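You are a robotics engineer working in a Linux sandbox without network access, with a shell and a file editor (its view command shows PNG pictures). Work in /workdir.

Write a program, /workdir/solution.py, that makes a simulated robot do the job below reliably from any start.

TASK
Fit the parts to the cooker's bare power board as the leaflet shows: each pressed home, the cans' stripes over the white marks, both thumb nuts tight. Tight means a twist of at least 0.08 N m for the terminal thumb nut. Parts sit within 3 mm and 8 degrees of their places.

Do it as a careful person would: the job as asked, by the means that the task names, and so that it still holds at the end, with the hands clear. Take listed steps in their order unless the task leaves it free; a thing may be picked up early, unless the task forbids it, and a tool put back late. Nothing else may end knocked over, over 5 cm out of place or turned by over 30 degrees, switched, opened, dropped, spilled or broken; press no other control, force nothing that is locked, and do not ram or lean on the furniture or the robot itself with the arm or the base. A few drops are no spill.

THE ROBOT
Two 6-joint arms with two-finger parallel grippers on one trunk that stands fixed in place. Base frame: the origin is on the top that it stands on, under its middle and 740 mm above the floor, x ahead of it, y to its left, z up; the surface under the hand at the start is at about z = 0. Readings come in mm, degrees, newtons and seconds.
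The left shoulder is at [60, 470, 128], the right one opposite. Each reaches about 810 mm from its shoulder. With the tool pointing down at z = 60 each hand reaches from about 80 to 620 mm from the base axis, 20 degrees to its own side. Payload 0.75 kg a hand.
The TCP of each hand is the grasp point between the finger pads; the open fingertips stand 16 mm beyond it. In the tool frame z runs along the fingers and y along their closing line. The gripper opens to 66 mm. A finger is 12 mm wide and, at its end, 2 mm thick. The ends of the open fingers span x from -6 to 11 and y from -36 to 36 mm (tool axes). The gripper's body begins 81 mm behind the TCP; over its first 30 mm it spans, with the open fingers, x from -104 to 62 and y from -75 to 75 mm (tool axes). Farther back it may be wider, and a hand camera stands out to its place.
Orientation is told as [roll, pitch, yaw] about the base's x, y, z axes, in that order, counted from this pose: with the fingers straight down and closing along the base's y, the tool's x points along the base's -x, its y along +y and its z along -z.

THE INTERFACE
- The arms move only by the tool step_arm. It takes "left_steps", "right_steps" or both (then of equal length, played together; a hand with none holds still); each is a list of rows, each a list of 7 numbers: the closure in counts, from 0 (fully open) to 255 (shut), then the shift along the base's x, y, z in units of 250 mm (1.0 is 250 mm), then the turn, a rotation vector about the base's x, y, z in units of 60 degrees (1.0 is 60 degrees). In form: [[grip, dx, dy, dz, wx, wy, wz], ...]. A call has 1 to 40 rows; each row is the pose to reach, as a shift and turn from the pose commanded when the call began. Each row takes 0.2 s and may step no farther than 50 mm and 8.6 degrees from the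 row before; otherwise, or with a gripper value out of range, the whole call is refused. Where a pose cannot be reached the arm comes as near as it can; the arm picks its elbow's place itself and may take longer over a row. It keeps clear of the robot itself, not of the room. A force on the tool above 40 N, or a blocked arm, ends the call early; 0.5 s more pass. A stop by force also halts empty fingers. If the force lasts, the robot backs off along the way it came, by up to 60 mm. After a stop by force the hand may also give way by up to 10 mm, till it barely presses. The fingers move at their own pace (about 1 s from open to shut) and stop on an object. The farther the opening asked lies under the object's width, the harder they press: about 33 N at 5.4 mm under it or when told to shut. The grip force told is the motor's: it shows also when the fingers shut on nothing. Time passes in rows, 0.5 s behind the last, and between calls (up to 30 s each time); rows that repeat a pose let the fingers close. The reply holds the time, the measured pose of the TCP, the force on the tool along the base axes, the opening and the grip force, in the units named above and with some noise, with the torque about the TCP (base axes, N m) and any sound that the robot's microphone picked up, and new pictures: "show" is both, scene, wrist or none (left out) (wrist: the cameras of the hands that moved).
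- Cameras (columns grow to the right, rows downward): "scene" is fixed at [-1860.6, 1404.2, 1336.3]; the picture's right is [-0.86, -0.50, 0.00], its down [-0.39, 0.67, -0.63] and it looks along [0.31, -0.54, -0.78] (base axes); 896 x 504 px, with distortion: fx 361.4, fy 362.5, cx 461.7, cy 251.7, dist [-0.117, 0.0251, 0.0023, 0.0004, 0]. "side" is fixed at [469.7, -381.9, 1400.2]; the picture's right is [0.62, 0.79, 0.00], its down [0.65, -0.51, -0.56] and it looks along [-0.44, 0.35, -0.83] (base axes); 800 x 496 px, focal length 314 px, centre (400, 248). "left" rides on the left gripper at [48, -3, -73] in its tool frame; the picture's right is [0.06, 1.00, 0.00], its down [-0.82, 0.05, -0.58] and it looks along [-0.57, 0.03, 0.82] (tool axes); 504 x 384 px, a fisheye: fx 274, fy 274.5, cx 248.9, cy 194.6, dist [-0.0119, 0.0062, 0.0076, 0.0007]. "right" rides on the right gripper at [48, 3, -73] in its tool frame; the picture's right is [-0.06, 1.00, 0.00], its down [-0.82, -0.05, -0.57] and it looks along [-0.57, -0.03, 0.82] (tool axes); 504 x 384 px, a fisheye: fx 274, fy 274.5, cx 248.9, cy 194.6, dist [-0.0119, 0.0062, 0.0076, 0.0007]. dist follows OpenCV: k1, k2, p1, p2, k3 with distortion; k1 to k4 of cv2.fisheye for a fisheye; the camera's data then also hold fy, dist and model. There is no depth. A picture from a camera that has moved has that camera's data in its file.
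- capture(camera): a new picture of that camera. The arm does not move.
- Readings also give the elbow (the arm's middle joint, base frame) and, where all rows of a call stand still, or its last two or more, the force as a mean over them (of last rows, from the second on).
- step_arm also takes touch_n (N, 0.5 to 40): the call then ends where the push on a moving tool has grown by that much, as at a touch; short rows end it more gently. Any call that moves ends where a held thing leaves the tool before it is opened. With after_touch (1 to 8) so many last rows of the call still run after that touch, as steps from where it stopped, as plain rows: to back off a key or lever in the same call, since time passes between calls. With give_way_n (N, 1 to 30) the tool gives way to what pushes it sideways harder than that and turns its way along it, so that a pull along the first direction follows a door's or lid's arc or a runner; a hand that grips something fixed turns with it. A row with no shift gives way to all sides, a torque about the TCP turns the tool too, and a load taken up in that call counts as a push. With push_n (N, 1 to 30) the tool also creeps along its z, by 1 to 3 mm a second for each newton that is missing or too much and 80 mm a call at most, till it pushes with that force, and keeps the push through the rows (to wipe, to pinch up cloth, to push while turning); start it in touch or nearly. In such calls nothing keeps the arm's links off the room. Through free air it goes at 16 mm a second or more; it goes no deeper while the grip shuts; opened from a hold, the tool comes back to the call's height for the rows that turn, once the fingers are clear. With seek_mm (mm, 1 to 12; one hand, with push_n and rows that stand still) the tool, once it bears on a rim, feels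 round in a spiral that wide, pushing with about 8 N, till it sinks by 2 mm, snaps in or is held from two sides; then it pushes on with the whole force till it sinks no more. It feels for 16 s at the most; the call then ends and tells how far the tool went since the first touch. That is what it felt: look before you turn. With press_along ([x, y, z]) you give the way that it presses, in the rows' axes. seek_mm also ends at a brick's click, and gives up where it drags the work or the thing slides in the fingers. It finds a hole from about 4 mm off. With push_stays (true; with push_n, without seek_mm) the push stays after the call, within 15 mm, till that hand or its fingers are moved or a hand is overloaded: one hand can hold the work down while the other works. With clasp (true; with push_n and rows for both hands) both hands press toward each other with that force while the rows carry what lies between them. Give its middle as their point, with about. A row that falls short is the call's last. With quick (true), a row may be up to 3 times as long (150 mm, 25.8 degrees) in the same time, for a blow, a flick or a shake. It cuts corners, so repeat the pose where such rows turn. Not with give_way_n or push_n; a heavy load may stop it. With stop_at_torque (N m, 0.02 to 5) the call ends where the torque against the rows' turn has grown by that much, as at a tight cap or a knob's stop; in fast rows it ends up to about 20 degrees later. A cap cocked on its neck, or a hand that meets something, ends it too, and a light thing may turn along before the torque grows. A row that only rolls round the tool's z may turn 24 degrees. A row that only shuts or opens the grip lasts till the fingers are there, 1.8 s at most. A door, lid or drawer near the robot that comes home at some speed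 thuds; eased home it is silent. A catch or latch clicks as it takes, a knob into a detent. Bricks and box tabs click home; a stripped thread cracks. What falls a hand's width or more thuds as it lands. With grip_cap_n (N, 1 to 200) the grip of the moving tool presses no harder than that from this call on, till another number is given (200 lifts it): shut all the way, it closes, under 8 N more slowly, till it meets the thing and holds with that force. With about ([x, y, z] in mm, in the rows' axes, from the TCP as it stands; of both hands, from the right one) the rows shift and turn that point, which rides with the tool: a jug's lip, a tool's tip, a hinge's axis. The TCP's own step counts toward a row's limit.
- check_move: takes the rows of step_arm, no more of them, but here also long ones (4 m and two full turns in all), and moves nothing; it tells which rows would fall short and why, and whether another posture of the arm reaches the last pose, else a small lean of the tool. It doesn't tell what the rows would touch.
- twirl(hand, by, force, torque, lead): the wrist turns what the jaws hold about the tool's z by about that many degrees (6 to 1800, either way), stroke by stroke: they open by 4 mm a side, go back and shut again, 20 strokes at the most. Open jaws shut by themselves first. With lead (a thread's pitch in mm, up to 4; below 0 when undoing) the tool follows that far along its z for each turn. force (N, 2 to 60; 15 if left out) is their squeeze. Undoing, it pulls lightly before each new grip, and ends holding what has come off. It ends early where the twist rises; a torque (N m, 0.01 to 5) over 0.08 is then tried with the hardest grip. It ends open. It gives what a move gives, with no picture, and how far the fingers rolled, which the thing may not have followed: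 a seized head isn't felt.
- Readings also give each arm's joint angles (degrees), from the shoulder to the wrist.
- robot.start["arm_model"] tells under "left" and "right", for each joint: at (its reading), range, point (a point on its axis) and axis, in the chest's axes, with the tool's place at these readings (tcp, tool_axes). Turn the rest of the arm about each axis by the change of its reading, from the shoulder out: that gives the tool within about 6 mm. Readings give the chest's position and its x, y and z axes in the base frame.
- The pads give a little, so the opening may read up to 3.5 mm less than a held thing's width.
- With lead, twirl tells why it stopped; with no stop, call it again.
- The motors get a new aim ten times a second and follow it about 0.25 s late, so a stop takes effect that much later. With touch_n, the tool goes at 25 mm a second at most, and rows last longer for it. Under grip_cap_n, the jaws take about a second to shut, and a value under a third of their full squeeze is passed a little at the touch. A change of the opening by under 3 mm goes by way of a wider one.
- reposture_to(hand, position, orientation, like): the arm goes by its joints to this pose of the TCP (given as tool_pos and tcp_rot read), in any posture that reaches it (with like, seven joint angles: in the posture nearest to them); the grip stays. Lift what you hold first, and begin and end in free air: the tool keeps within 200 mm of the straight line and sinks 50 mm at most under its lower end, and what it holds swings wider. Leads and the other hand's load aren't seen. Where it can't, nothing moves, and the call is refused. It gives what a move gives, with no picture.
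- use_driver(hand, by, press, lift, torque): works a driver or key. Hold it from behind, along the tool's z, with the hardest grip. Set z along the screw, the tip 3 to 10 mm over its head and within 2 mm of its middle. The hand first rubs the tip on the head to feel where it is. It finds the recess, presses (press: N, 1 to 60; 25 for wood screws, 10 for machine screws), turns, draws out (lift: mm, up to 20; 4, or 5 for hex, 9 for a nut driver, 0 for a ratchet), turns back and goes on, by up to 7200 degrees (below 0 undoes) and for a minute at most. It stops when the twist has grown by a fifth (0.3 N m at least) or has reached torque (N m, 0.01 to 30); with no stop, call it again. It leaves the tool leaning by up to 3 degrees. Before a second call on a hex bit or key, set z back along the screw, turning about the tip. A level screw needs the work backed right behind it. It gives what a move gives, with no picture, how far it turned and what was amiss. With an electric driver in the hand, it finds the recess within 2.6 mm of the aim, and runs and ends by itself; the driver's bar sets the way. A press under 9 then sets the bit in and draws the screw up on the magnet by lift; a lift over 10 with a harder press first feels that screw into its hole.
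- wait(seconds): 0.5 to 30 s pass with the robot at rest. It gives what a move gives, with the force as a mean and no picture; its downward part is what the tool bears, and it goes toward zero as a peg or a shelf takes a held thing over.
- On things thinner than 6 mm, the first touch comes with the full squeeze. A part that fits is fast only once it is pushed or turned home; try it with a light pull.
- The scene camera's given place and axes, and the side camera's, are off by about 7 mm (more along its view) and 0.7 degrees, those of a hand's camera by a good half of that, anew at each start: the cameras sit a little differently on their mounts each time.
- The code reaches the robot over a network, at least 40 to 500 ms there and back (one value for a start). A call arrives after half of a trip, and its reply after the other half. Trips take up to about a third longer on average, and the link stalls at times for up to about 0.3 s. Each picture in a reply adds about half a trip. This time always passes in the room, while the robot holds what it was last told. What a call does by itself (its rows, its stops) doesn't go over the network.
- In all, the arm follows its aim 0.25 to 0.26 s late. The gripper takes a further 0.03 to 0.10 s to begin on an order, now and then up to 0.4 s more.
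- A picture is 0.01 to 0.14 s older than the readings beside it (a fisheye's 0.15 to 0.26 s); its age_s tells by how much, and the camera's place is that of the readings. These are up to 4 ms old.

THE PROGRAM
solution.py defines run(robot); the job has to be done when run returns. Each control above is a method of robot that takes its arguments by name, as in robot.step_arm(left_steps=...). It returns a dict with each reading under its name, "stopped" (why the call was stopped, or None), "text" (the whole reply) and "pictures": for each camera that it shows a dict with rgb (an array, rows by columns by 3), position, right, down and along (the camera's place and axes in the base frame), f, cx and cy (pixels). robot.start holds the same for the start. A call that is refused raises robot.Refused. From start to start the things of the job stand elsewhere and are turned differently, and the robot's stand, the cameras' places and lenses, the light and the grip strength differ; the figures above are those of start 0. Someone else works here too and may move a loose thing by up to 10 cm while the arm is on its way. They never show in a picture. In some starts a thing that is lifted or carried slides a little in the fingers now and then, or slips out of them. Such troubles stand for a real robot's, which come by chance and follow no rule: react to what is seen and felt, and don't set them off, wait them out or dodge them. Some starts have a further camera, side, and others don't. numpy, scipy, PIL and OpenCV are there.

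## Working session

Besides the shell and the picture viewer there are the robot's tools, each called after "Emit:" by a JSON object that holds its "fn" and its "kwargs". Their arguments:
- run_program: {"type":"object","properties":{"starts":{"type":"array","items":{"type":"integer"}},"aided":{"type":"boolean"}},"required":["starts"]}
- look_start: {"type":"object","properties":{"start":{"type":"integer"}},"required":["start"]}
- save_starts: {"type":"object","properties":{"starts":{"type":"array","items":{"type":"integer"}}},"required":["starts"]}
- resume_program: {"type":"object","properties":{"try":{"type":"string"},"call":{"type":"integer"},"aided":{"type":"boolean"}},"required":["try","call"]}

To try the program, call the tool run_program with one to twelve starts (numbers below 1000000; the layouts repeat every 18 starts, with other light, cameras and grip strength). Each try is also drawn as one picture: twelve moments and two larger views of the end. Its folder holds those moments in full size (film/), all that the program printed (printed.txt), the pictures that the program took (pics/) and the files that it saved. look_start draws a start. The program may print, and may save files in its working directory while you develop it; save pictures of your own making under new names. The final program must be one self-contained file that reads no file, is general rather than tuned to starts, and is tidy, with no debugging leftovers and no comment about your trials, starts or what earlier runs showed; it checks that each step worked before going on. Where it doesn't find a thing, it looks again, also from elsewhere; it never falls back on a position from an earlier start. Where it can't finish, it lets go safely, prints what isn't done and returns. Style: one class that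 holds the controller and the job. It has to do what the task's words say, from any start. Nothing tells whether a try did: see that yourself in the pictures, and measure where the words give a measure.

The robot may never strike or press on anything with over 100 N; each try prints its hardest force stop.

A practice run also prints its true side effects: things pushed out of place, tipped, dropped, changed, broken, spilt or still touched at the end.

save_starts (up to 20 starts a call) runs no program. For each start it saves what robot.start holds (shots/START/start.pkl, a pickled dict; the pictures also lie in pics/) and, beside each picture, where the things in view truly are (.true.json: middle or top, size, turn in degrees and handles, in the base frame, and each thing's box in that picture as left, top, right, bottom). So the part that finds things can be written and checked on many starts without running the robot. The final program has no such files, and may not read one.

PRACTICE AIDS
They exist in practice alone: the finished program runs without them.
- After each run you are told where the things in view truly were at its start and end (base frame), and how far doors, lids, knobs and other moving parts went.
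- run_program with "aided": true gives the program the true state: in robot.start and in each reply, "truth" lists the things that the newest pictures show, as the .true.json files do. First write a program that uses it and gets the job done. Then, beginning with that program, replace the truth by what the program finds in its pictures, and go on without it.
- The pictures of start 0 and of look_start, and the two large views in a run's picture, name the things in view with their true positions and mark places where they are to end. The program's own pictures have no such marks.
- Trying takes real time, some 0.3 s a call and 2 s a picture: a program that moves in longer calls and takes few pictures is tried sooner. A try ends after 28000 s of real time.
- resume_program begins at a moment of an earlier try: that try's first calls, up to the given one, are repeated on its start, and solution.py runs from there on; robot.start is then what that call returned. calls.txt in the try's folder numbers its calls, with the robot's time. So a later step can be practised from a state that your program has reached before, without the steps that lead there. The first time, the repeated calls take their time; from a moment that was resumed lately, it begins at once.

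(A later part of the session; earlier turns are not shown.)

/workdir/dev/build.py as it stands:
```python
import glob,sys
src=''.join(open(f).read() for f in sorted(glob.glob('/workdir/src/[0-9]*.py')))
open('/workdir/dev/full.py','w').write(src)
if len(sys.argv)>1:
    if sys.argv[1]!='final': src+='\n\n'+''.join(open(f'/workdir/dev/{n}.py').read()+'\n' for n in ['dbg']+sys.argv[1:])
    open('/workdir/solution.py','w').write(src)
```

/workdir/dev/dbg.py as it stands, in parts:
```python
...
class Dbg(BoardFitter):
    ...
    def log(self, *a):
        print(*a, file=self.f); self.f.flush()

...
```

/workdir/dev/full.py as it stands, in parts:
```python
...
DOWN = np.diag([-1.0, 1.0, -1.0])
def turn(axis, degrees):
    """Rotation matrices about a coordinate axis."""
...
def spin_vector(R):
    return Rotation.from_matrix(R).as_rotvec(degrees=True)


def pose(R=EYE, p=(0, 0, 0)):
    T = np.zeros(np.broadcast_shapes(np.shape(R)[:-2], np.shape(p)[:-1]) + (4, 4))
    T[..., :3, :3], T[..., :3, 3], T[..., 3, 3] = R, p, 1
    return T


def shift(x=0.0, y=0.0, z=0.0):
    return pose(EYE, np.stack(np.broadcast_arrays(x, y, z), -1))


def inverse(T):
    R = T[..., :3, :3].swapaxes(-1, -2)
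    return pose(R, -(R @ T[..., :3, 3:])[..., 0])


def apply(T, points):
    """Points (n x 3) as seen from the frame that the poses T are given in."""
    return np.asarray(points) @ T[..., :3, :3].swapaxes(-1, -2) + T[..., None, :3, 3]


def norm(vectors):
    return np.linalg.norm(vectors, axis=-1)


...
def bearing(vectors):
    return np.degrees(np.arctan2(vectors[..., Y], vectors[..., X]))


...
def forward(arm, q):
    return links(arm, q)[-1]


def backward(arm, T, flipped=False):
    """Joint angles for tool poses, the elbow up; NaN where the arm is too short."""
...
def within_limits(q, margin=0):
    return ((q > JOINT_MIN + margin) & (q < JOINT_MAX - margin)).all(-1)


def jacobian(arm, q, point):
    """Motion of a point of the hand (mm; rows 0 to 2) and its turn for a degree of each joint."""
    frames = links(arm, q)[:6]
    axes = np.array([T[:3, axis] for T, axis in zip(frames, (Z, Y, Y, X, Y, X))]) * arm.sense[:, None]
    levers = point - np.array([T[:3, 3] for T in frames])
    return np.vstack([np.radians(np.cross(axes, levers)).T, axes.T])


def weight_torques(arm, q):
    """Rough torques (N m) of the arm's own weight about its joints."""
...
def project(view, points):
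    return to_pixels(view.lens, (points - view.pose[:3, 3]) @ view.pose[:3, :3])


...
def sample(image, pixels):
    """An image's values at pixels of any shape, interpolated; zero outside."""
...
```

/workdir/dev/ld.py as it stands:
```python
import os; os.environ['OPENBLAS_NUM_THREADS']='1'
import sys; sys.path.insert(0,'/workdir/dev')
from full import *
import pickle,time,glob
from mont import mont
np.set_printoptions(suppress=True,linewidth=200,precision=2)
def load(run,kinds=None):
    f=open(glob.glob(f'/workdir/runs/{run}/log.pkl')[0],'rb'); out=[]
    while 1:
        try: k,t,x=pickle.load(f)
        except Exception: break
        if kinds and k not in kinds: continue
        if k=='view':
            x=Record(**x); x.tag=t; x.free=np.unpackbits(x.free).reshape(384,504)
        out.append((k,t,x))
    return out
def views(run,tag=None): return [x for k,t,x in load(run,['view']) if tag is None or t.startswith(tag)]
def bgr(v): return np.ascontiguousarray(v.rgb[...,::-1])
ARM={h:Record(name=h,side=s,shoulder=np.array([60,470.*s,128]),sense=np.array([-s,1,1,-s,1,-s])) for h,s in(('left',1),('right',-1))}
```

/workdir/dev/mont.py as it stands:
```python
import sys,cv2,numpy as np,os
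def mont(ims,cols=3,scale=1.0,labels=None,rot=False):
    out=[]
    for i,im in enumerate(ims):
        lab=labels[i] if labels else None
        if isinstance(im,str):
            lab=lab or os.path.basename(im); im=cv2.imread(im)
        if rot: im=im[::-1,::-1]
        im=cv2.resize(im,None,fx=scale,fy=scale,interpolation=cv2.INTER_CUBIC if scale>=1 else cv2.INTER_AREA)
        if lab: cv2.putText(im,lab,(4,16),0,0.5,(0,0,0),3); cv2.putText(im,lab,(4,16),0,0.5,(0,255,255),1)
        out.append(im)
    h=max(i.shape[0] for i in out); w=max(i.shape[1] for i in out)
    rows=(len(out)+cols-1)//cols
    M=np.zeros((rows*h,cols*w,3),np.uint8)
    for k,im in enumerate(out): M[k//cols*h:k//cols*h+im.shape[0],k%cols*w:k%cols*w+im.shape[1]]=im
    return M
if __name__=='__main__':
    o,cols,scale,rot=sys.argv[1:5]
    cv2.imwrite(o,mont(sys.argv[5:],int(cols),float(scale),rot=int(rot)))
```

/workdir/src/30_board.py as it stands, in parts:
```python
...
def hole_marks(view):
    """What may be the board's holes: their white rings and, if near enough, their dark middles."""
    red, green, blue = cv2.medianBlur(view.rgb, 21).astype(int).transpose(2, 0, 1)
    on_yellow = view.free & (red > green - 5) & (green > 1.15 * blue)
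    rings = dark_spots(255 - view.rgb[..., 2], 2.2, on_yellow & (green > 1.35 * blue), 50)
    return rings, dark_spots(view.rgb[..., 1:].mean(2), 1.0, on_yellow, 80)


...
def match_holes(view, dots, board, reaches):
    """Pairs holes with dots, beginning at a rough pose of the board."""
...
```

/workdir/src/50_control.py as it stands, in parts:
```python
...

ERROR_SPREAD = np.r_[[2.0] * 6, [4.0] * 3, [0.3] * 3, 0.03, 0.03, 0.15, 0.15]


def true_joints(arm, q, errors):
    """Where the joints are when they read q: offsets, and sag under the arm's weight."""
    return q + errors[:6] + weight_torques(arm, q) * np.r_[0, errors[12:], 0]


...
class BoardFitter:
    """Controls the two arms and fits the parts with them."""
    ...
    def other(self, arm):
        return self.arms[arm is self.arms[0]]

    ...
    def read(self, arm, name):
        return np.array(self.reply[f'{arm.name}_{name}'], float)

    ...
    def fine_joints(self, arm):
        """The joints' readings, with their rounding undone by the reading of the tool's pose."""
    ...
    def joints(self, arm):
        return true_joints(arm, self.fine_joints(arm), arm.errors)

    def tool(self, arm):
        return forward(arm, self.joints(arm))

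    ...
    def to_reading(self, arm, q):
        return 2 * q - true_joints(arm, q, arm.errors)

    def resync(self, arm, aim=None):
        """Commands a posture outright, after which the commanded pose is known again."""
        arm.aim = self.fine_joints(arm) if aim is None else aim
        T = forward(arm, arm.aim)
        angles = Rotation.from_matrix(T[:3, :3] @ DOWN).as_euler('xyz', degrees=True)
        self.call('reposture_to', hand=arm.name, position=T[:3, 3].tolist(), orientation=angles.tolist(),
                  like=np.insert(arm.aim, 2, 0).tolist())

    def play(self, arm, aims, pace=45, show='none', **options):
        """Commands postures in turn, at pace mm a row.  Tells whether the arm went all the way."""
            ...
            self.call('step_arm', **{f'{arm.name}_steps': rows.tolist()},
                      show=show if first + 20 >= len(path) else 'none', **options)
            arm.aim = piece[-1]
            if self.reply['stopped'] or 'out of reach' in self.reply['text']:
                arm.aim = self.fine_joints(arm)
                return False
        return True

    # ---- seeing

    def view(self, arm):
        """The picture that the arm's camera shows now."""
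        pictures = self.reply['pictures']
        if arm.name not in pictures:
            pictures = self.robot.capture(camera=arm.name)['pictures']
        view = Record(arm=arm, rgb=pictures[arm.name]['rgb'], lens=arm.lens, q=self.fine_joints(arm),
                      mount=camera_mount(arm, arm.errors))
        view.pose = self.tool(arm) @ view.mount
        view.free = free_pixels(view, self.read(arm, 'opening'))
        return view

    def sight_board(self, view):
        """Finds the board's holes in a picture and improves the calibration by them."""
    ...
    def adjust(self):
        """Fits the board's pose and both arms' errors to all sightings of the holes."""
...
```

```bash
cd /workdir/src && python3 - <<'E'
s=open('50_control.py').read()
s=s.replace('''def true_joints(''','''DROOP = np.array([0, 0.18, 0.1, 0.5, 0.5, 0])
FRICTION = np.array([0.1, 0.9, 0.35, 0.15, 0.15, 0.25])


def true_joints(''',1).replace("0.15, 0.15]\n\n\nDROOP","0.15, 0.15]\nDROOP")
s=s.replace('''    # ---- seeing
''','''    def rest_aim(self, arm, q):
        """The command under which the arm rests at the true posture q, with no friction at work."""
        return self.to_reading(arm, q) - DROOP * weight_torques(arm, q)

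    def move(self, arm, path, rest=True, **options):
        """Follows true postures, leading each joint by its friction."""
        path = np.vstack([self.joints(arm), path])
        aims = list(self.rest_aim(arm, path[1:]) + FRICTION * np.clip(np.diff(path, axis=0) / 0.15, -1, 1))
        return self.play(arm, aims + [aims[-1], aims[-1], self.rest_aim(arm, path[-1])] * rest, **options)

    def settle(self, arm, q, tolerance=0.5, rounds=6):
        """Works the joints through their friction until the fingertips rest where q has them."""
        leads = np.array([-FRICTION, FRICTION])
        for _ in range(rounds):
            miss = q - self.joints(arm)
            error = jacobian(arm, q, apply(forward(arm, q), [(0, 0, 25)])[0]) @ miss
            self.log('miss', miss, error)
            if norm(error * (1, 1, 0.4, 0.5, 0.5, 0.5)) < tolerance:
                return True
            way, active = (miss > 0).astype(int), abs(miss) > 0.03
            rest = self.rest_aim(arm, q)
            push = rest + np.where(active, leads[way, range(6)], leads.mean(0))
            self.play(arm, [push, push, push, rest + leads.mean(0)])
            leads[way, range(6)] += active * np.clip(q - self.joints(arm), -0.4, 0.4)
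        return False

    # ---- seeing
''')
s=s.replace('''        pictures = self.reply['pictures']
        if arm.name not in pictures:
            pictures = self.robot.capture(camera=arm.name)['pictures']
        view = Record(arm=arm, rgb=pictures[arm.name]['rgb'],''','''        if arm.name not in self.reply['pictures']:
            self.play(arm, [arm.aim], show='wrist')
        view = Record(arm=arm, rgb=self.reply['pictures'][arm.name]['rgb'],''')
open('50_control.py','w').write(s)
E
cd ../dev; cat > e1.py <<'E'
class E1(Dbg):
    def goto(self, arm, T, show='none', n=1, **k):
        T0 = self.tool(arm)
        q = backward(arm, pose(T[:3, :3], np.linspace(T0[:3, 3], T[:3, 3], n + 1)[1:]))
        if not within_limits(q).all(): self.log('unreachable', q); return False
        return self.move(arm, q, show=show, **k)
    def park(self, arm):
        q = self.joints(arm); T = self.tool(arm)
        self.goto(arm, pose(T[:3, :3], [*T[:2, 3], max(T[2, 3], 150)]))
        self.goto(arm, pose(DOWN, (380, arm.side * 470, 230)))
    def gaze(self, arm, target, dist, roll, pitch, lean, off=18):
        R = turn(Z, bearing(target - arm.shoulder)) @ turn(Y, pitch) @ turn(X, lean) @ turn(Z, roll) @ DOWN
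        return pose(R, target - R @ (turn(Y, -off)[:, Z] * dist + arm.mount[:3, 3]))
    def cal(self, arms):
        for a in self.arms: self.resync(a)
        self.park(self.other(arms[0]))
        for a in arms:
            self.tag = 'cal'
            for dist, roll, pitch, lean in [(220, 60, -10, 0), (170, 0, 0, 0), (170, -70, -10, 20), (160, -120, -20, -5), (150, -30, -30, -20), (150, 50, -30, 20), (160, 120, -15, -25), (150, 70, 12, -5), (140, 10, 5, 25), (140, -60, 5, -25)]:
                t = np.array([260, -15, 42.]) if self.board is None else self.board[:3, 3] + [0, 20 * a.side, 42]
                if self.goto(a, self.gaze(a, t, dist, roll * a.side, pitch, lean * a.side), 'wrist'):
                    ok = self.sight_board(self.view(a)); self.log('sight', ok, ok and len(self.sightings[-1].holes))
            if a is not arms[-1]: self.park(a)
        self.log('rms', self.adjust(), self.board[:3, 3], bearing(self.board[:, 0]), [a.errors for a in arms])
    def opening(self, arm, mm, **k):
        arm.grip = int(np.clip(round((66 - mm) / 66 * 255), 0, 255)); self.play(arm, [arm.aim], **k)
E
cat > e2.py <<'E'
class E(E1):
    def hand(self):
        self.cal(self.arms); A, B = self.arms; self.park(B)
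        self.tag = 'hand'
        p = np.array([290, -70, 150.]); yaw = bearing(p - A.shoulder); d = turn(Z, yaw)[:, 0]
        q = backward(A, pose(turn(Z, yaw) @ turn(Y, -75) @ DOWN, p), True); self.log(q)
        self.play(A, [q + [0, -15, 0, 0, 0, 0], q])
        self.goto(B, pose(turn(Z, yaw + 25) @ turn(Y, 10) @ DOWN, p + 20 * d + [20, 10, 105]))
        for g, rolls in ((0, range(-135, 160, 45)), (255, (90, 0, -90))):
            A.grip = g
            for r in rolls:
                q[5] = r; self.play(A, [q] * 6); self.view(B)
    def free(self):
        a = self.arms[1]; self.resync(self.arms[0]); self.resync(a); self.park(self.arms[0]); rng = np.random.default_rng(0)
        for i in range(12):
            T = pose(turn(Z, rng.uniform(0, 120)) @ DOWN, (rng.uniform(200, 350), rng.uniform(-200, 0), 100))
            self.goto(a, shift(z=40) @ T); self.goto(a, T, n=3, pace=20); self.log('goal', i)
            self.settle(a, backward(a, T), 0.01)
    def contact(self):
        a = self.arms[1]; self.cal([a]); self.tag = 'x'; B = self.board
        G = pose(DOWN, (3, 0, 12 + 16))
        if not within_limits(backward(a, B @ shift(235, -85, 21) @ G), 20): G = pose(turn(Z, 180)) @ G
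        T = B @ shift(235, -85, 21) @ G
        self.goto(a, shift(z=90) @ self.tool(a) if self.tool(a)[2, 3] < 100 else self.tool(a)); self.goto(a, shift(z=70) @ T, 'wrist'); self.view(a); self.opening(a, 20)
        self.goto(a, shift(z=20) @ T, n=3); self.settle(a, backward(a, shift(z=20) @ T)); self.goto(a, T, n=3); self.settle(a, backward(a, T))
        self.opening(a, 0); self.view(a)
        self.goto(a, shift(z=15) @ T, n=3, pace=5); self.goto(a, shift(z=70) @ T, 'wrist', n=3); self.view(a)
        for u, v, z in ((200, -60, 21), (8, 28.5 - 3, 42), (8, 28.5 - 2, 42), (8 + 1.3, 28.5, 42), (8, 28.5 - .7, 42), (8, 28.5, 42)):
            T = B @ shift(u, v, z) @ G; self.log('TRY', u, v, z)
            self.goto(a, shift(z=90 - z) @ T); self.goto(a, shift(z=11) @ T, n=3); q = backward(a, shift(z=9) @ T); self.settle(a, q, .3)
            for d in (3, 6, 9, 13, 18):
                dq = backward(a, shift(z=9 - d) @ T) - q
                ok = self.play(a, [self.rest_aim(a, q + dq) + FRICTION * np.clip(dq / .15, -1, 1)] * 3, show='wrist' if d == 18 else 'none')
                P = inverse(B @ shift(u, v, z)) @ self.tool(a) @ inverse(G)
                self.log('DEPTH', d, P[:3, 3], spin_vector(P[:3, :3]), self.read(a, 'wrist_force'), self.fine_joints(a) - a.aim)
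                if not ok: break
            self.view(a); self.log('TRUTH', [t for t in self.reply['truth'] if 'transistor' in t['name']])
            self.goto(a, shift(z=15) @ T, n=3, pace=5); self.goto(a, shift(z=90 - z) @ T)
        self.view(a)
    def main(self):
        {'9': self.hand, '0': self.free, '5': self.contact, '4': self.contact}[os.getcwd().split('start')[-1]]()
def run(robot): E(robot).main()
E
python3 build.py e1 e2
```

```text
(no output)
```

Emit:
{"fn": "run_program", "kwargs": {"starts": [9,0,5], "aided": true}}

```text
start 9: the program ran to its end; ended at 142 s after 49 calls; force stops 0; side effects: none; picture: runs/008_start9/film.png
truly, at the start (base frame, mm): power transistor middle [228.0, -250.0, 29.0], turned -90.0 degrees; bridge rectifier middle [338.0, -190.0, 29.0], turned -90.0 degrees; finned heat sink middle [471.0, 213.0, 13.0], turned -87.0 degrees; black box capacitor middle [485.0, -15.0, 9.0], turned -137.0 degrees; blue box capacitor middle [134.0, 174.0, 7.0], turned 16.0 degrees; ring choke middle [283.0, -366.0, 7.0], turned 45.0 degrees; yellow box capacitor middle [459.0, -296.0, 14.0], turned -134.0 degrees; disc varistor middle [283.0, 225.0, 27.0], turned -90.0 degrees; brown can capacitor middle [465.0, -161.0, 8.0], turned 85.0 degrees; small transformer middle [183.0, 246.0, 24.0], turned -14.0 degrees; blue can capacitor middle [205.0, 122.0, 20.0], turned -5.0 degrees; blue can capacitor middle [200.0, 83.0, 18.0], turned 0.0 degrees; round buzzer middle [282.0, 272.0, 21.0], turned 171.0 degrees; spring clip middle [194.0, -35.0, 26.0], turned -90.0 degrees; spring clip middle [194.0, -85.0, 26.0], turned -90.0 degrees; terminal thumb nut middle [245.0, 221.0, 27.0], turned 7.0 degrees
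truly, at the end (base frame, mm): power transistor middle [228.0, -250.0, 29.0], turned -90.0 degrees; bridge rectifier middle [338.0, -190.0, 29.0], turned -90.0 degrees; finned heat sink middle [471.0, 213.0, 13.0], turned -87.0 degrees; black box capacitor middle [485.0, -15.0, 9.0], turned -137.0 degrees; blue box capacitor middle [134.0, 174.0, 7.0], turned 16.0 degrees; ring choke middle [283.0, -366.0, 7.0], turned 45.0 degrees; yellow box capacitor middle [459.0, -296.0, 14.0], turned -133.0 degrees; disc varistor middle [283.0, 225.0, 27.0], turned -90.0 degrees; brown can capacitor middle [465.0, -161.0, 8.0], turned 85.0 degrees; small transformer middle [183.0, 246.0, 24.0], turned -14.0 degrees; blue can capacitor middle [205.0, 122.0, 20.0], turned -5.0 degrees; blue can capacitor middle [200.0, 83.0, 18.0], turned 0.0 degrees; round buzzer middle [282.0, 272.0, 21.0], turned 171.0 degrees; spring clip middle [194.0, -35.0, 26.0], turned -90.0 degrees; spring clip middle [194.0, -85.0, 26.0], turned -90.0 degrees; terminal thumb nut middle [245.0, 221.0, 27.0], turned 7.0 degrees

start 0: the program ran to its end; ended at 175 s after 100 calls; force stops 0; side effects: none; picture: runs/008_start0/film.png
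truly, at the start (base frame, mm): power transistor middle [178.0, -250.0, 29.0], turned -90.0 degrees; bridge rectifier middle [288.0, -190.0, 29.0], turned -90.0 degrees; finned heat sink middle [161.0, 297.0, 20.0], turned -141.0 degrees; black box capacitor middle [373.0, -355.0, 9.0], turned -104.0 degrees; blue box capacitor middle [120.0, 218.0, 19.0], turned -24.0 degrees; ring choke middle [282.0, -327.0, 13.0], turned 90.0 degrees; yellow box capacitor middle [130.0, -331.0, 13.0], turned 115.0 degrees; disc varistor middle [233.0, 225.0, 27.0], turned -90.0 degrees; brown can capacitor middle [444.0, 7.0, 8.0], turned 1.0 degrees; blue can capacitor middle [216.0, -149.0, 18.0], turned 112.0 degrees; blue can capacitor middle [230.0, -338.0, 6.0], turned -101.0 degrees; round buzzer middle [437.0, -121.0, 7.0], turned -75.0 degrees; spring clip middle [144.0, -35.0, 26.0], turned -90.0 degrees; spring clip middle [144.0, -85.0, 26.0], turned -90.0 degrees; terminal thumb nut middle [225.0, 191.0, 27.0], turned -56.0 degrees; terminal thumb nut middle [355.0, -175.0, 27.0], turned -96.0 degrees
truly, at the end (base frame, mm): power transistor middle [178.0, -250.0, 29.0], turned -90.0 degrees; bridge rectifier middle [288.0, -190.0, 29.0], turned -90.0 degrees; finned heat sink middle [161.0, 297.0, 20.0], turned -141.0 degrees; black box capacitor middle [373.0, -355.0, 9.0], turned -104.0 degrees; blue box capacitor middle [120.0, 218.0, 19.0], turned -24.0 degrees; ring choke middle [282.0, -327.0, 13.0], turned 90.0 degrees; disc varistor middle [233.0, 225.0, 27.0], turned -90.0 degrees; brown can capacitor middle [444.0, 7.0, 8.0], turned 1.0 degrees; blue can capacitor middle [216.0, -149.0, 18.0], turned 112.0 degrees; round buzzer middle [437.0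, -121.0, 7.0], turned -75.0 degrees; spring clip middle [144.0, -35.0, 26.0], turned -90.0 degrees; spring clip middle [144.0, -85.0, 26.0], turned -90.0 degrees; terminal thumb nut middle [225.0, 191.0, 27.0], turned -56.0 degrees; terminal thumb nut middle [355.0, -175.0, 27.0], turned -96.0 degrees; ceramic fuse middle [143.0, 35.0, 25.0], turned -90.0 degrees; circuit board holder middle [263.0, -15.0, 38.0], turned -90.0 degrees

start 5: the program crashed; ended at 80 s after 41 calls; force stops 1, the hardest at 43 N; side effects: none; picture: runs/008_start5/film.png
truly, at the start (base frame, mm): power transistor middle [228.0, -200.0, 29.0], turned -90.0 degrees; bridge rectifier middle [338.0, -140.0, 29.0], turned -90.0 degrees; finned heat sink middle [167.0, 204.0, 22.0], turned 6.0 degrees; black box capacitor middle [486.0, -238.0, 9.0], turned 64.0 degrees; blue box capacitor middle [470.0, 287.0, 7.0], turned 152.0 degrees; ring choke middle [501.0, 71.0, 7.0], turned -174.0 degrees; yellow box capacitor middle [395.0, -257.0, 19.0], turned -109.0 degrees; disc varistor middle [283.0, 275.0, 27.0], turned -90.0 degrees; brown can capacitor middle [474.0, -181.0, 8.0], turned 66.0 degrees; small transformer middle [225.0, 375.0, 12.0], turned 162.0 degrees; blue can capacitor middle [437.0, 0.0, 18.0], turned 8.0 degrees; blue can capacitor middle [231.0, -247.0, 18.0], turned 135.0 degrees; round buzzer middle [436.0, -35.0, 21.0], turned 129.0 degrees; spring clip middle [194.0, 15.0, 26.0], turned -90.0 degrees; spring clip middle [194.0, -35.0, 26.0], turned -90.0 degrees; terminal thumb nut middle [310.0, 258.0, 27.0], turned -109.0 degrees
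truly, at the end (base frame, mm): power transistor middle [228.0, -199.0, 29.0], turned -90.0 degrees; bridge rectifier middle [338.0, -140.0, 29.0], turned -90.0 degrees; finned heat sink middle [167.0, 203.0, 22.0], turned 6.0 degrees; black box capacitor middle [486.0, -238.0, 9.0], turned 64.0 degrees; blue box capacitor middle [470.0, 287.0, 7.0], turned 152.0 degrees; ring choke middle [501.0, 71.0, 7.0], turned -174.0 degrees; yellow box capacitor middle [395.0, -257.0, 19.0], turned -109.0 degrees; disc varistor middle [283.0, 275.0, 27.0], turned -90.0 degrees; brown can capacitor middle [474.0, -181.0, 8.0], turned 66.0 degrees; small transformer middle [225.0, 375.0, 12.0], turned 162.0 degrees; blue can capacitor middle [437.0, 0.0, 18.0], turned 8.0 degrees; blue can capacitor middle [231.0, -247.0, 18.0], turned 135.0 degrees; round buzzer middle [427.0, -42.0, 19.0], turned 129.0 degrees; spring clip middle [194.0, 15.0, 26.0], turned -90.0 degrees; spring clip middle [194.0, -35.0, 26.0], turned -90.0 degrees; terminal thumb nut middle [310.0, 258.0, 27.0], turned -109.0 degrees
  r = _umath_linalg.det(a, signature=signature)
Traceback (most recent call last):
  File "solution.py", line 607, in run
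    def run(robot): E(robot).main()
                    ~~~~~~~~~~~~~^^
  File "solution.py", line 606, in main
    {'9': self.hand, '0': self.free, '5': self.contact, '4': self.contact}[os.getcwd().split('start')[-1]]()
    ~~~~~~~~~~~~~~~~~~~~~~~~~~~~~~~~~~~~~~~~~~~~~~~~~~~~~~~~~~~~~~~~~~~~~~~~~~~~~~~~~~~~~~~~~~~~~~~~~~~~~~^^
  File "solution.py", line 595, in contact
    self.goto(a, shift(z=90 - z) @ T); self.goto(a, shift(z=11) @ T, n=3); q = backward(a, shift(z=9) @ T); self.settle(a, q, .3)
                                                                                                            ~~~~~~~~~~~^^^^^^^^^^
  File "solution.py", line 426, in settle
    self.play(arm, [push, push, push, rest + leads.mean(0)])
    ~~~~~~~~~^^^^^^^^^^^^^^^^^^^^^^^^^^^^^^^^^^^^^^^^^^^^^^^
  File "solution.py", line 526, in play
    ok = super().play(arm, aims, *a, **k)
  File "solution.py", line 389, in play
    swing = norm(spin_vector(trial[1:, :3, :3] @ trial[:-1, :3, :3].swapaxes(1, 2))).max() / 8
                 ~~~~~~~~~~~^^^^^^^^^^^^^^^^^^^^^^^^^^^^^^^^^^^^^^^^^^^^^^^^^^^^^^^
  File "solution.py", line 41, in spin_vector
    return Rotation.from_matrix(R).as_rotvec(degrees=True)
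           ~~~~~~~~~~~~~~~~~~~~^^^
  File "scipy/spatial/transform/_rotation.pyx", line 1159, in scipy.spatial.transform._rotation.Rotation.from_matrix
numpy.linalg.LinAlgError: SVD did not converge
```

```bash
cd /workdir; grep -E "^(miss|goal)" runs/008_start0/log.txt | head -36; tail -48 runs/008_start5/log.txt | grep -v settle | cut -c1-250; cd dev; cat > m1.py <<'E'
from ld import *
V=views('008_start9','hand')
cv2.imwrite('/tmp/a.png',mont([bgr(v)[40:,60:440] for v in V],4,1))
E
python3 m1.py
```

```text
goal 0
miss [-0.04 -0.04  0.12 -0.02  0.01  0.06] [-0.15 -0.77 -0.3  -0.08  0.03 -0.09]
miss [-0.08 -0.02 -0.01  0.02  0.15 -0.32] [ 0.04 -0.6   0.21 -0.08  0.08  0.23]
miss [ 0.04 -0.03  0.04  0.05 -0.05  0.19] [-0.35  0.21 -0.03  0.06  0.02 -0.17]
miss [-0.05 -0.02  0.07  0.06 -0.06  0.19] [-0.02 -0.18 -0.19  0.04  0.04 -0.27]
miss [-0.05 -0.01  0.07  0.08 -0.06 -0.06] [-0.09 -0.17 -0.29  0.04  0.06 -0.02]
miss [ 0.07  0.02  0.06  0.09 -0.05 -0.05] [-0.73  0.26 -0.36  0.02  0.08  0.09]
goal 1
miss [ 0.01  0.01  0.75  0.02 -0.48 -0.06] [-0.9  -1.24 -4.01 -0.23  0.16  0.07]
miss [ 0.01  0.03  0.13  0.01 -0.07  0.14] [-0.28 -0.22 -0.94 -0.07  0.05 -0.13]
miss [ 0.04  0.04 -0.22  0.03  0.06 -0.15] [-0.07  0.83  0.78  0.11 -0.03  0.19]
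miss [ 0.06  0.06 -0.22  0.02 -0.07  0.36] [ 0.07  1.35  0.61  0.21 -0.1  -0.3 ]
miss [ 0.03  0.06  0.46  0.03 -0.27  0.05] [-0.89 -0.76 -2.99 -0.21  0.15 -0.02]
miss [-0.17  0.07  0.74 -0.01 -0.49 -0.1 ] [ 0.63 -2.13 -4.49 -0.29  0.16 -0.07]
goal 2
miss [ 0.08  0.39  0.01 -0.01  0.01  0.11] [-0.75 -0.02 -3.13 -0.34  0.22 -0.03]
miss [ 0.06  0.39 -0.11 -0.09  0.3   0.11] [-0.68 -0.72 -2.53 -0.54  0.25 -0.02]
miss [ 0.06  0.31 -0.11 -0.03  0.29  0.1 ] [-0.71 -0.49 -1.91 -0.42  0.24 -0.04]
miss [ 0.16 -0.08 -0.05 -0.01 -0.18  0.2 ] [-0.47  1.59  0.9   0.26 -0.18 -0.04]
miss [ 0.06 -0.03  0.14 -0.   -0.11  0.1 ] [-0.57  0.03 -0.45 -0.   -0.01 -0.04]
miss [ 0.06  0.26 -0.2   0.03  0.11 -0.16] [-0.24  0.69 -1.01 -0.12  0.11  0.21]
goal 3
miss [ 0.08  0.3  -0.13 -0.01  0.08  0.07] [-0.22  0.45 -1.36 -0.19  0.17  0.01]
miss [-0.13  0.16  0.   -0.03 -0.04 -0.03] [ 0.68 -0.66 -1.05 -0.1   0.07 -0.09]
miss [ 0.01 -0.04 -0.01 -0.01  0.04  0.14] [-0.1  -0.03  0.27 -0.   -0.   -0.12]
miss [-0.05 -0.05  0.06 -0.03 -0.14 -0.04] [ 0.49 -0.11  0.02  0.08 -0.11  0.  ]
miss [-0.05 -0.03  0.07 -0.01 -0.06 -0.04] [ 0.15 -0.33 -0.14  0.01 -0.02 -0.  ]
miss [ 0.08 -0.01  0.08 -0.03  0.1   0.07] [-0.86 -0.31 -0.28 -0.13  0.09  0.01]
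goal 4
miss [ 0.09  0.41  0.3   0.09 -0.43 -0.02] [-1.11 -0.03 -4.69 -0.25  0.17  0.08]
miss [ 0.07  0.42  0.25 -0.02 -0.24 -0.01] [-0.73 -0.58 -4.41 -0.4   0.12  0.09]
miss [ 0.   -0.16 -0.16 -0.05  0.24  0.16] [ 0.15  0.01  2.01  0.06 -0.07 -0.14]
miss [-0.02 -0.1   0.16  0.07 -0.03 -0.07] [-0.33 -0.63 -0.03 -0.01  0.08  0.03]
miss [-0.04 -0.08  0.08  0.08  0.06 -0.03] [-0.22 -0.54  0.21 -0.03  0.09 -0.03]
miss [-0.01  0.07 -0.23  0.08  0.19 -0.07] [-0.02  0.49  0.64 -0.    0.08  0.03]
goal 5
miss [ 0.17  0.69  0.28  0.46 -0.02 -0.43] [-3.68 -1.4  -5.1  -0.62  0.81  0.33]
miss [ 0.03  0.79  0.24  0.24 -0.22  0.02] [-1.98 -1.46 -5.54 -0.6   0.58 -0.12]
miss [-0.03  0.88  0.17  0.35 -0.14 -0.15] [-1.93 -1.42 -5.72 -0.63  0.71 -0.09]
  #23 51s r contact/opening [220.4, -197.7, 59.4] [-0.9, -2.1, 92.4] F [1.7, -5.5, 14.5] op 0.0 25.7  
  #24 52s r view/view [220.0, -197.5, 59.3] [-0.9, -2.1, 92.4] F [1.3, -6.3, 17.1] op 0.0 26.0  
  view 8 right x
  #25 55s r goto/move [220.5, -197.0, 73.9] [-0.6, -2.3, 92.6] F [-1.0, -1.6, -2.2] op 0.0 25.5  
  #26 56s r goto/move [221.5, -196.1, 126.3] [-0.5, -2.0, 92.5] F [3.0, 4.0, 0.3] op 0.0 25.3  
  view 9 right x
TRY 200 -60 21
  #27 58s r goto/move [246.4, -163.0, 126.4] [-0.5, -1.8, 92.4] F [0.3, -0.1, 0.3] op 0.0 25.8  
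  #28 60s r goto/move [246.4, -162.6, 70.8] [-0.6, -2.0, 92.3] F [-2.4, -3.0, -1.9] op 0.0 26.1  
miss [-0.09  0.87  0.41 -0.11 -0.18 -0.18] [-0.98 -3.41 -7.44 -0.99  0.49  0.15]
miss [-0.07  0.6   0.33 -0.03  0.02 -0.19] [-1.22 -3.02 -5.29 -0.81  0.47  0.13]
miss [-0.02  0.21 -0.14 -0.26  0.12  0.4 ] [ 0.9  -0.42 -0.73 -0.28 -0.09 -0.29]
miss [-0.03 -0.26  0.37  0.07 -0.   -0.39] [-1.06 -1.72 -0.02 -0.07  0.11  0.32]
miss [-0.01  0.34  0.28 -0.13  0.1  -0.08] [-1.02 -2.64 -3.44 -0.67  0.28  0.13]
miss [ 0.04  0.09 -0.1  -0.    0.12  0.32] [-0.23  0.14 -0.17 -0.1   0.06 -0.27]
  #35 70s r contact [245.5, -164.5, 63.2] [-0.1, -1.5, 92.3] F [0.0, 1.7, 3.1] op 0.0 26.0  
DEPTH 3 [-1.21 -0.15  8.71] [-0.07  0.44 -0.12] [0.  1.7 3.1] [-0.06 -0.2  -0.1   0.28  0.33 -0.11]
  #36 71s r contact [246.5, -163.3, 62.5] [-0.3, -1.8, 92.3] F [1.7, 2.2, 4.9] op 0.0 25.6  
DEPTH 6 [-2.54  0.84  7.97] [ 0.16  0.81 -0.13] [1.7 2.2 4.9] [-0.08 -0.44 -0.26  0.27  0.29 -0.12]
  #37 72s r contact [246.4, -163.1, 58.6] [-0.4, -1.9, 92.3] F [1.6, 1.1, 5.2] op 0.0 26.3  
DEPTH 9 [-2.76  0.77  4.  ] [ 0.21  0.9  -0.11] [1.6 1.1 5.2] [-0.05 -0.39 -0.12  0.27 -0.01 -0.11]
  #38 73s r contact [246.5, -163.2, 55.7] [-0.4, -1.9, 92.3] F [0.3, 1.2, 3.7] op 0.0 25.7  
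DEPTH 13 [-2.71  0.86  1.01] [ 0.22  0.91 -0.12] [0.3 1.2 3.7] [-0.07 -0.51 -0.18  0.27  0.15 -0.12]
  #39 74s r contact [246.1, -163.2, 51.2] [-0.4, -1.9, 92.3] F [0.8, 0.4, 5.2] op 0.0 25.7  
DEPTH 18 [-2.61  0.44 -3.59] [ 0.23  0.95 -0.1 ] [0.8 0.4 5.2] [-0.03 -0.63 -0.09  0.29  0.15 -0.11]
  view 10 right x
TRUTH [{'name': 'power transistor', 'centre': [228.0, -199.0, 29.0], 'size': [16.0, 5.0, 29.0], 'yaw': -90.0, 'tilt': 0, 'foot_top_z': [14.0, 43.0]}]
  #40 78s r goto/move [246.2, -162.3, 73.2] [-0.4, -1.9, 92.6] F [2.0, 4.4, 0.2] op 0.0 25.7  
  #41 80s r goto/move [245.7, -164.3, 125.6] [-0.3, -1.9, 92.3] F [-1.4, 0.2, -2.4] op 0.0 25.4  
TRY 8 25.5 42
unreachable [[60.73   nan   nan   nan   nan   nan]]
unreachable [[ 59.54  18.52  88.18  -0.    73.3  -29.03]
 [ 60.22  32.98  67.26  -0.    79.76 -28.35]
 [ 60.73    nan    nan    nan    nan    nan]]
miss [2.26  nan  nan  nan  nan  nan] [nan nan nan nan nan nan]
```

View /tmp/a.png

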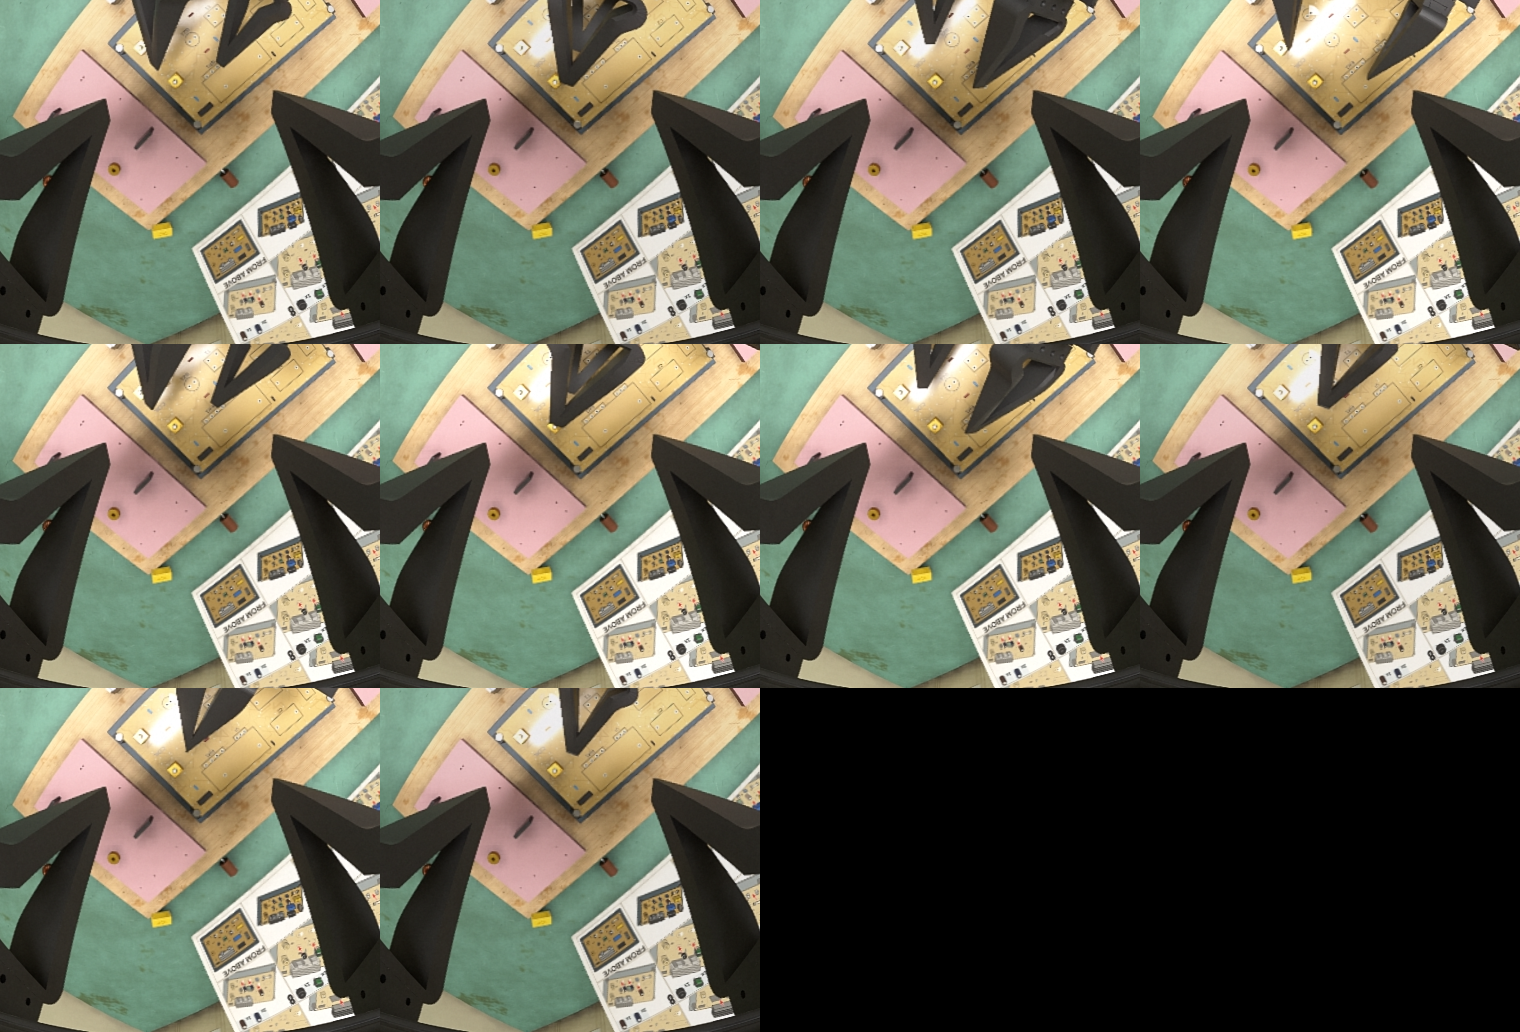

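```bash
cd /workdir; head -50 runs/008_start5/log.txt | grep -v -E "^  view" | cut -c1-330; cd dev; cat > m1.py <<'E'
from ld import *
V=views('008_start5')
cv2.imwrite('/tmp/a.png',mont([bgr(v) for v in V[1:9]],4,.7))
E
python3 m1.py
```

```text
  #1 1s l contact/cal/resync [350.9, 49.3, 225.6] [0.9, 0.7, 0.0] F [3.3, -5.2, 6.9] op 66.0 0.1  
  #2 2s r contact/cal/resync [305.5, -180.0, 280.3] [-0.6, 0.5, 0.1] F [0.5, 0.4, 4.3] op 66.0 0.0  
unreachable [[55.31   nan   nan   nan   nan   nan]]
  #3 5s l goto/move [381.1, 470.5, 230.9] [0.0, -0.4, -0.1] F [3.1, -0.8, 1.3] op 66.0 0.1  
  #4 8s r goto/move [231.7, -43.2, 176.1] [9.0, -5.2, 5.7] F [0.3, 0.5, -1.2] op 66.0 0.1  
sight True 13
  #5 11s r goto/move [311.2, 13.3, 133.2] [-0.7, 0.2, 63.2] F [-8.1, -16.6, -6.2] op 66.0 0.1  
sight True 11
  #6 14s r goto/move [287.8, 16.0, 125.8] [-15.8, 16.0, 129.6] F [-1.2, -7.0, -4.7] op 66.0 0.2  
sight True 14
  #7 17s r goto/move [310.2, -8.6, 115.8] [-19.2, 6.2, -174.9] F [3.8, 8.1, 1.5] op 66.0 0.1  
sight False False
  #8 21s r goto/move [324.3, -21.8, 98.6] [-0.5, -35.5, 100.4] F [1.9, 2.4, -2.5] op 66.0 0.0  
sight True 9
  #9 25s r goto/move [282.8, -5.8, 97.8] [10.4, -34.0, 6.9] F [0.9, 3.5, -2.5] op 66.0 0.0  
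sight True 14
  #10 29s r goto/move [330.4, -19.3, 120.2] [4.0, 29.2, -49.7] F [-6.8, -8.0, -2.9] op 66.0 0.1  
sight False False
unreachable [[59.88   nan   nan   nan   nan   nan]]
unreachable [[72.78   nan   nan   nan   nan   nan]]
unreachable [[51.81   nan   nan   nan   nan   nan]]
rms 1.1564111599337334 [317.15  39.74  -0.14] -91.43289280393547 [array([ 0.19,  4.41, -2.97, -0.65,  0.82,  4.36, -4.13, -1.21, -6.61, -1.27,  0.49,  0.07, -0.24,  0.01, -0.81,  0.2 ])]
  #11 31s r goto/move [330.5, -19.3, 120.7] [4.0, 29.2, -49.6] F [-2.7, -2.6, -2.8] op 66.0 0.2  
  #12 35s r goto/move [219.8, -199.1, 123.9] [-0.3, -1.6, 92.4] F [5.9, 8.6, 1.3] op 66.0 0.0  
  #13 36s r goto/move [219.9, -199.2, 124.0] [-0.3, -1.6, 92.5] F [1.8, 2.6, -0.5] op 66.0 0.0  
  #14 38s r contact/opening [219.9, -199.2, 124.1] [-0.4, -1.6, 92.6] F [-0.4, -1.6, -1.1] op 19.6 0.0  
  #15 40s r goto/move [219.5, -199.9, 74.2] [-0.3, -1.4, 92.6] F [-0.9, -0.5, -0.6] op 19.6 0.1  
miss [-0.02  0.15 -0.03 -0.02  0.07  0.16] [ 0.02 -0.34 -0.72 -0.18  0.08 -0.16]
  #16 41s r goto/move [223.9, -199.7, 59.3] [-0.8, -1.7, 92.1] F [2.6, 1.4, 10.6] op 19.8 0.1  
miss [ 0.49  0.58  0.48  0.27 -0.37  0.04] [-4.63 -0.7  -5.32 -0.48  0.54  0.3 ]
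  #17 43s r contact/settle [224.4, -199.4, 59.3] [-0.9, -1.8, 92.4] F [3.7, 3.8, 8.9] op 19.8 0.1  
miss [ 0.52  0.62  0.42  0.29 -0.16  0.35] [-5.08 -0.99 -5.34 -0.64  0.65  0.01]
  #18 44s r contact/settle [224.0, -199.3, 59.2] [-0.9, -1.9, 92.1] F [3.2, 0.2, 9.8] op 19.9 1.3  
miss [ 0.48  0.66  0.34  0.25 -0.05  0.04] [-4.74 -1.11 -5.21 -0.71  0.66  0.3 ]
  #19 46s r contact/settle [223.0, -198.9, 59.0] [-1.0, -1.8, 92.1] F [3.3, -0.2, 13.7] op 19.9 1.1  
miss [ 0.17  0.69  0.28  0.46 -0.02 -0.43] [-3.68 -1.4  -5.1  -0.62  0.81  0.33]
  #20 47s r contact/settle [221.4, -198.9, 59.4] [-0.8, -1.8, 92.5] F [2.2, -7.0, 17.9] op 19.9 1.0  
miss [ 0.03  0.79  0.24  0.24 -0.22  0.02] [-1.98 -1.46 -5.54 -0.6   0.58 -0.12]
  #21 48s r contact/settle [221.3, -198.9, 59.6] [-0.9, -1.8, 92.5] F [-0.8, -1.1, 2.9] op 19.6 0.1  stopped in row 3 (right hand): the force on the tool passed its limit at 43 N (the readings are from after the stop); the commanded pose is now the measured one
miss [-0.03  0.88  0.17  0.35 -0.14 -0.15] [-1.93 -1.42 -5.72 -0.63  0.71 -0.09]
  #22 50s r contact/settle [221.3, -198.8, 59.4] [-0.8, -2.1, 91.9] F [1.3, -8.8, 18.9] op 20.0 0.9  
  #23 51s r contact/opening [220.4, -197.7, 59.4] [-0.9, -2.1, 92.4] F [1.7, -5.5, 14.5] op 0.0 25.7  
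```

View /tmp/a.png

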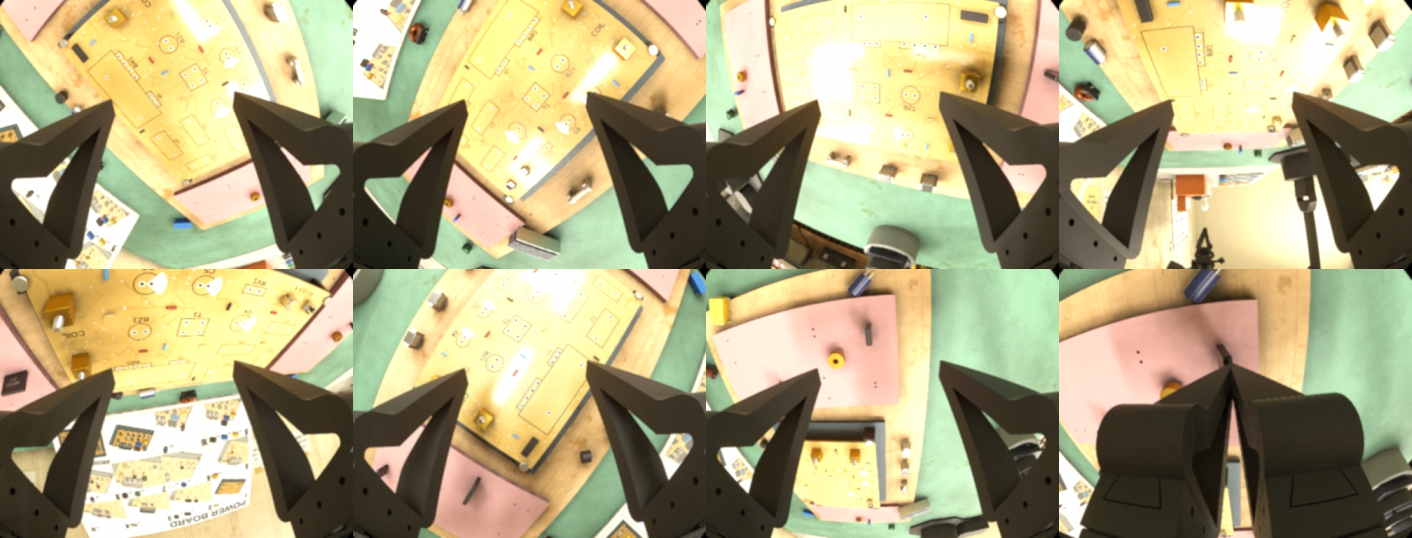

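```bash
cd /workdir/dev; cat > m1.py <<'E'
from ld import *
res=.2; u,v=np.meshgrid(np.arange(-110,110,res),np.arange(-75,75,res)); P=np.stack([u,v,u*0+42],-1); acc=0;W=0
for run in ['003_start9','003_start0']:
    L=pickle.load(open(f'/workdir/runs/{run}/log.pkl','rb')); S,A,B=pickle.load(open(f'/tmp/cal_{run}.pkl','rb'))
    J=BoardFitter(Record(start=L[0])); J.arms=A
    for o in L[1:]:
        J.reply=o
        for a in J.arms:
            if a.name in o['pictures']:
                w=J.view(a); r,d=hole_marks(w)
                if len(d)<15: continue
                h,p,b=match_holes(w,d,B,(1,.5,.4,.4))
                if len(h)<15: continue
                g=w.rgb[...,1]; m=cv2.medianBlur(g,11).astype(np.float32); dk=np.clip(1-g/(m+1),0,1).astype(np.float32)
                px=project(w,apply(b,P)); k=sample(w.free.astype(np.float32),px)/norm(apply(b,P)-w.pose[:3,3])**4; acc=acc+sample(dk,px)*k; W=W+k
M=(acc/W).astype(np.float32); cv2.imwrite('/tmp/a.png',np.clip(255-M[::-1]*600,0,255).astype(np.uint8))
def val(p): return sample(M,(p-[-110,-75])/res).mean(-1)
def peak(f,x0):
    xs=x0+np.arange(-1.2,1.2,.05); y=np.array([f(x) for x in xs]); y=np.clip(y-y.max()*.5,0,None); return (xs*y).sum()/y.sum()
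for n,(x,y,w,h) in dict(L1=(-87,32,16,32),C2=(-45,50,38,19),C3=(-45,14,38,16),C1=(-78,-18,33,15),RV=(-28,-52,18,7.4),T=(6,-14,20.6,18),HS=(30.3,47,78,32),Q=(8,28.5,17.8,5.2),BR=(48,28.5,32,5.2)).items():
    t=np.linspace(-.4,.4,40)
    e=[peak(lambda a:val(np.c_[a+0*t,y+t*h]),x+s*w/2) for s in(-1,1)]+[peak(lambda a:val(np.c_[x+t*w,a+0*t]),y+s*h/2) for s in(-1,1)]
    print(n,np.array(e),np.array([e[0]+e[1],e[2]+e[3]])/2,np.array([e[1]-e[0],e[3]-e[2]]))
for x,y,r in((43,-12,8),(-32,-20,9),(8,-50,7.25),(41,-50,7.25)):
    t=np.linspace(-2,2,80); print(x,y,peak(lambda r:val(np.c_[x+r*np.cos(t),y+r*np.sin(t)]),r))
E
python3 m1.py
```

```text
L1 [-94.77 -79.14  16.13  47.8 ] [-86.95  31.96] [15.63 31.67]
C2 [-63.92 -26.05  40.75  59.24] [-44.99  50.  ] [37.87 18.49]
C3 [-63.91 -26.07   6.11  21.75] [-44.99  13.93] [37.84 15.64]
C1 [-94.47 -61.55 -25.4  -10.56] [-78.01 -17.98] [32.92 14.85]
RV [-36.9  -19.13 -55.51 -48.39] [-28.01 -51.95] [17.77  7.11]
T [ -4.23  16.26 -22.89  -5.24] [  6.01 -14.07] [20.49 17.64]
HS [-8.67 68.94 31.08 62.85] [30.13 46.97] [77.61 31.77]
Q [-0.73 16.91 25.72 31.17] [ 8.09 28.44] [17.64  5.45]
BR [32.3  63.87 25.71 31.11] [48.08 28.41] [31.57  5.4 ]
43 -12 7.818332052604645
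-32 -20 8.88865085553756
8 -50 7.052388912649026
41 -50 7.06870964501416
```

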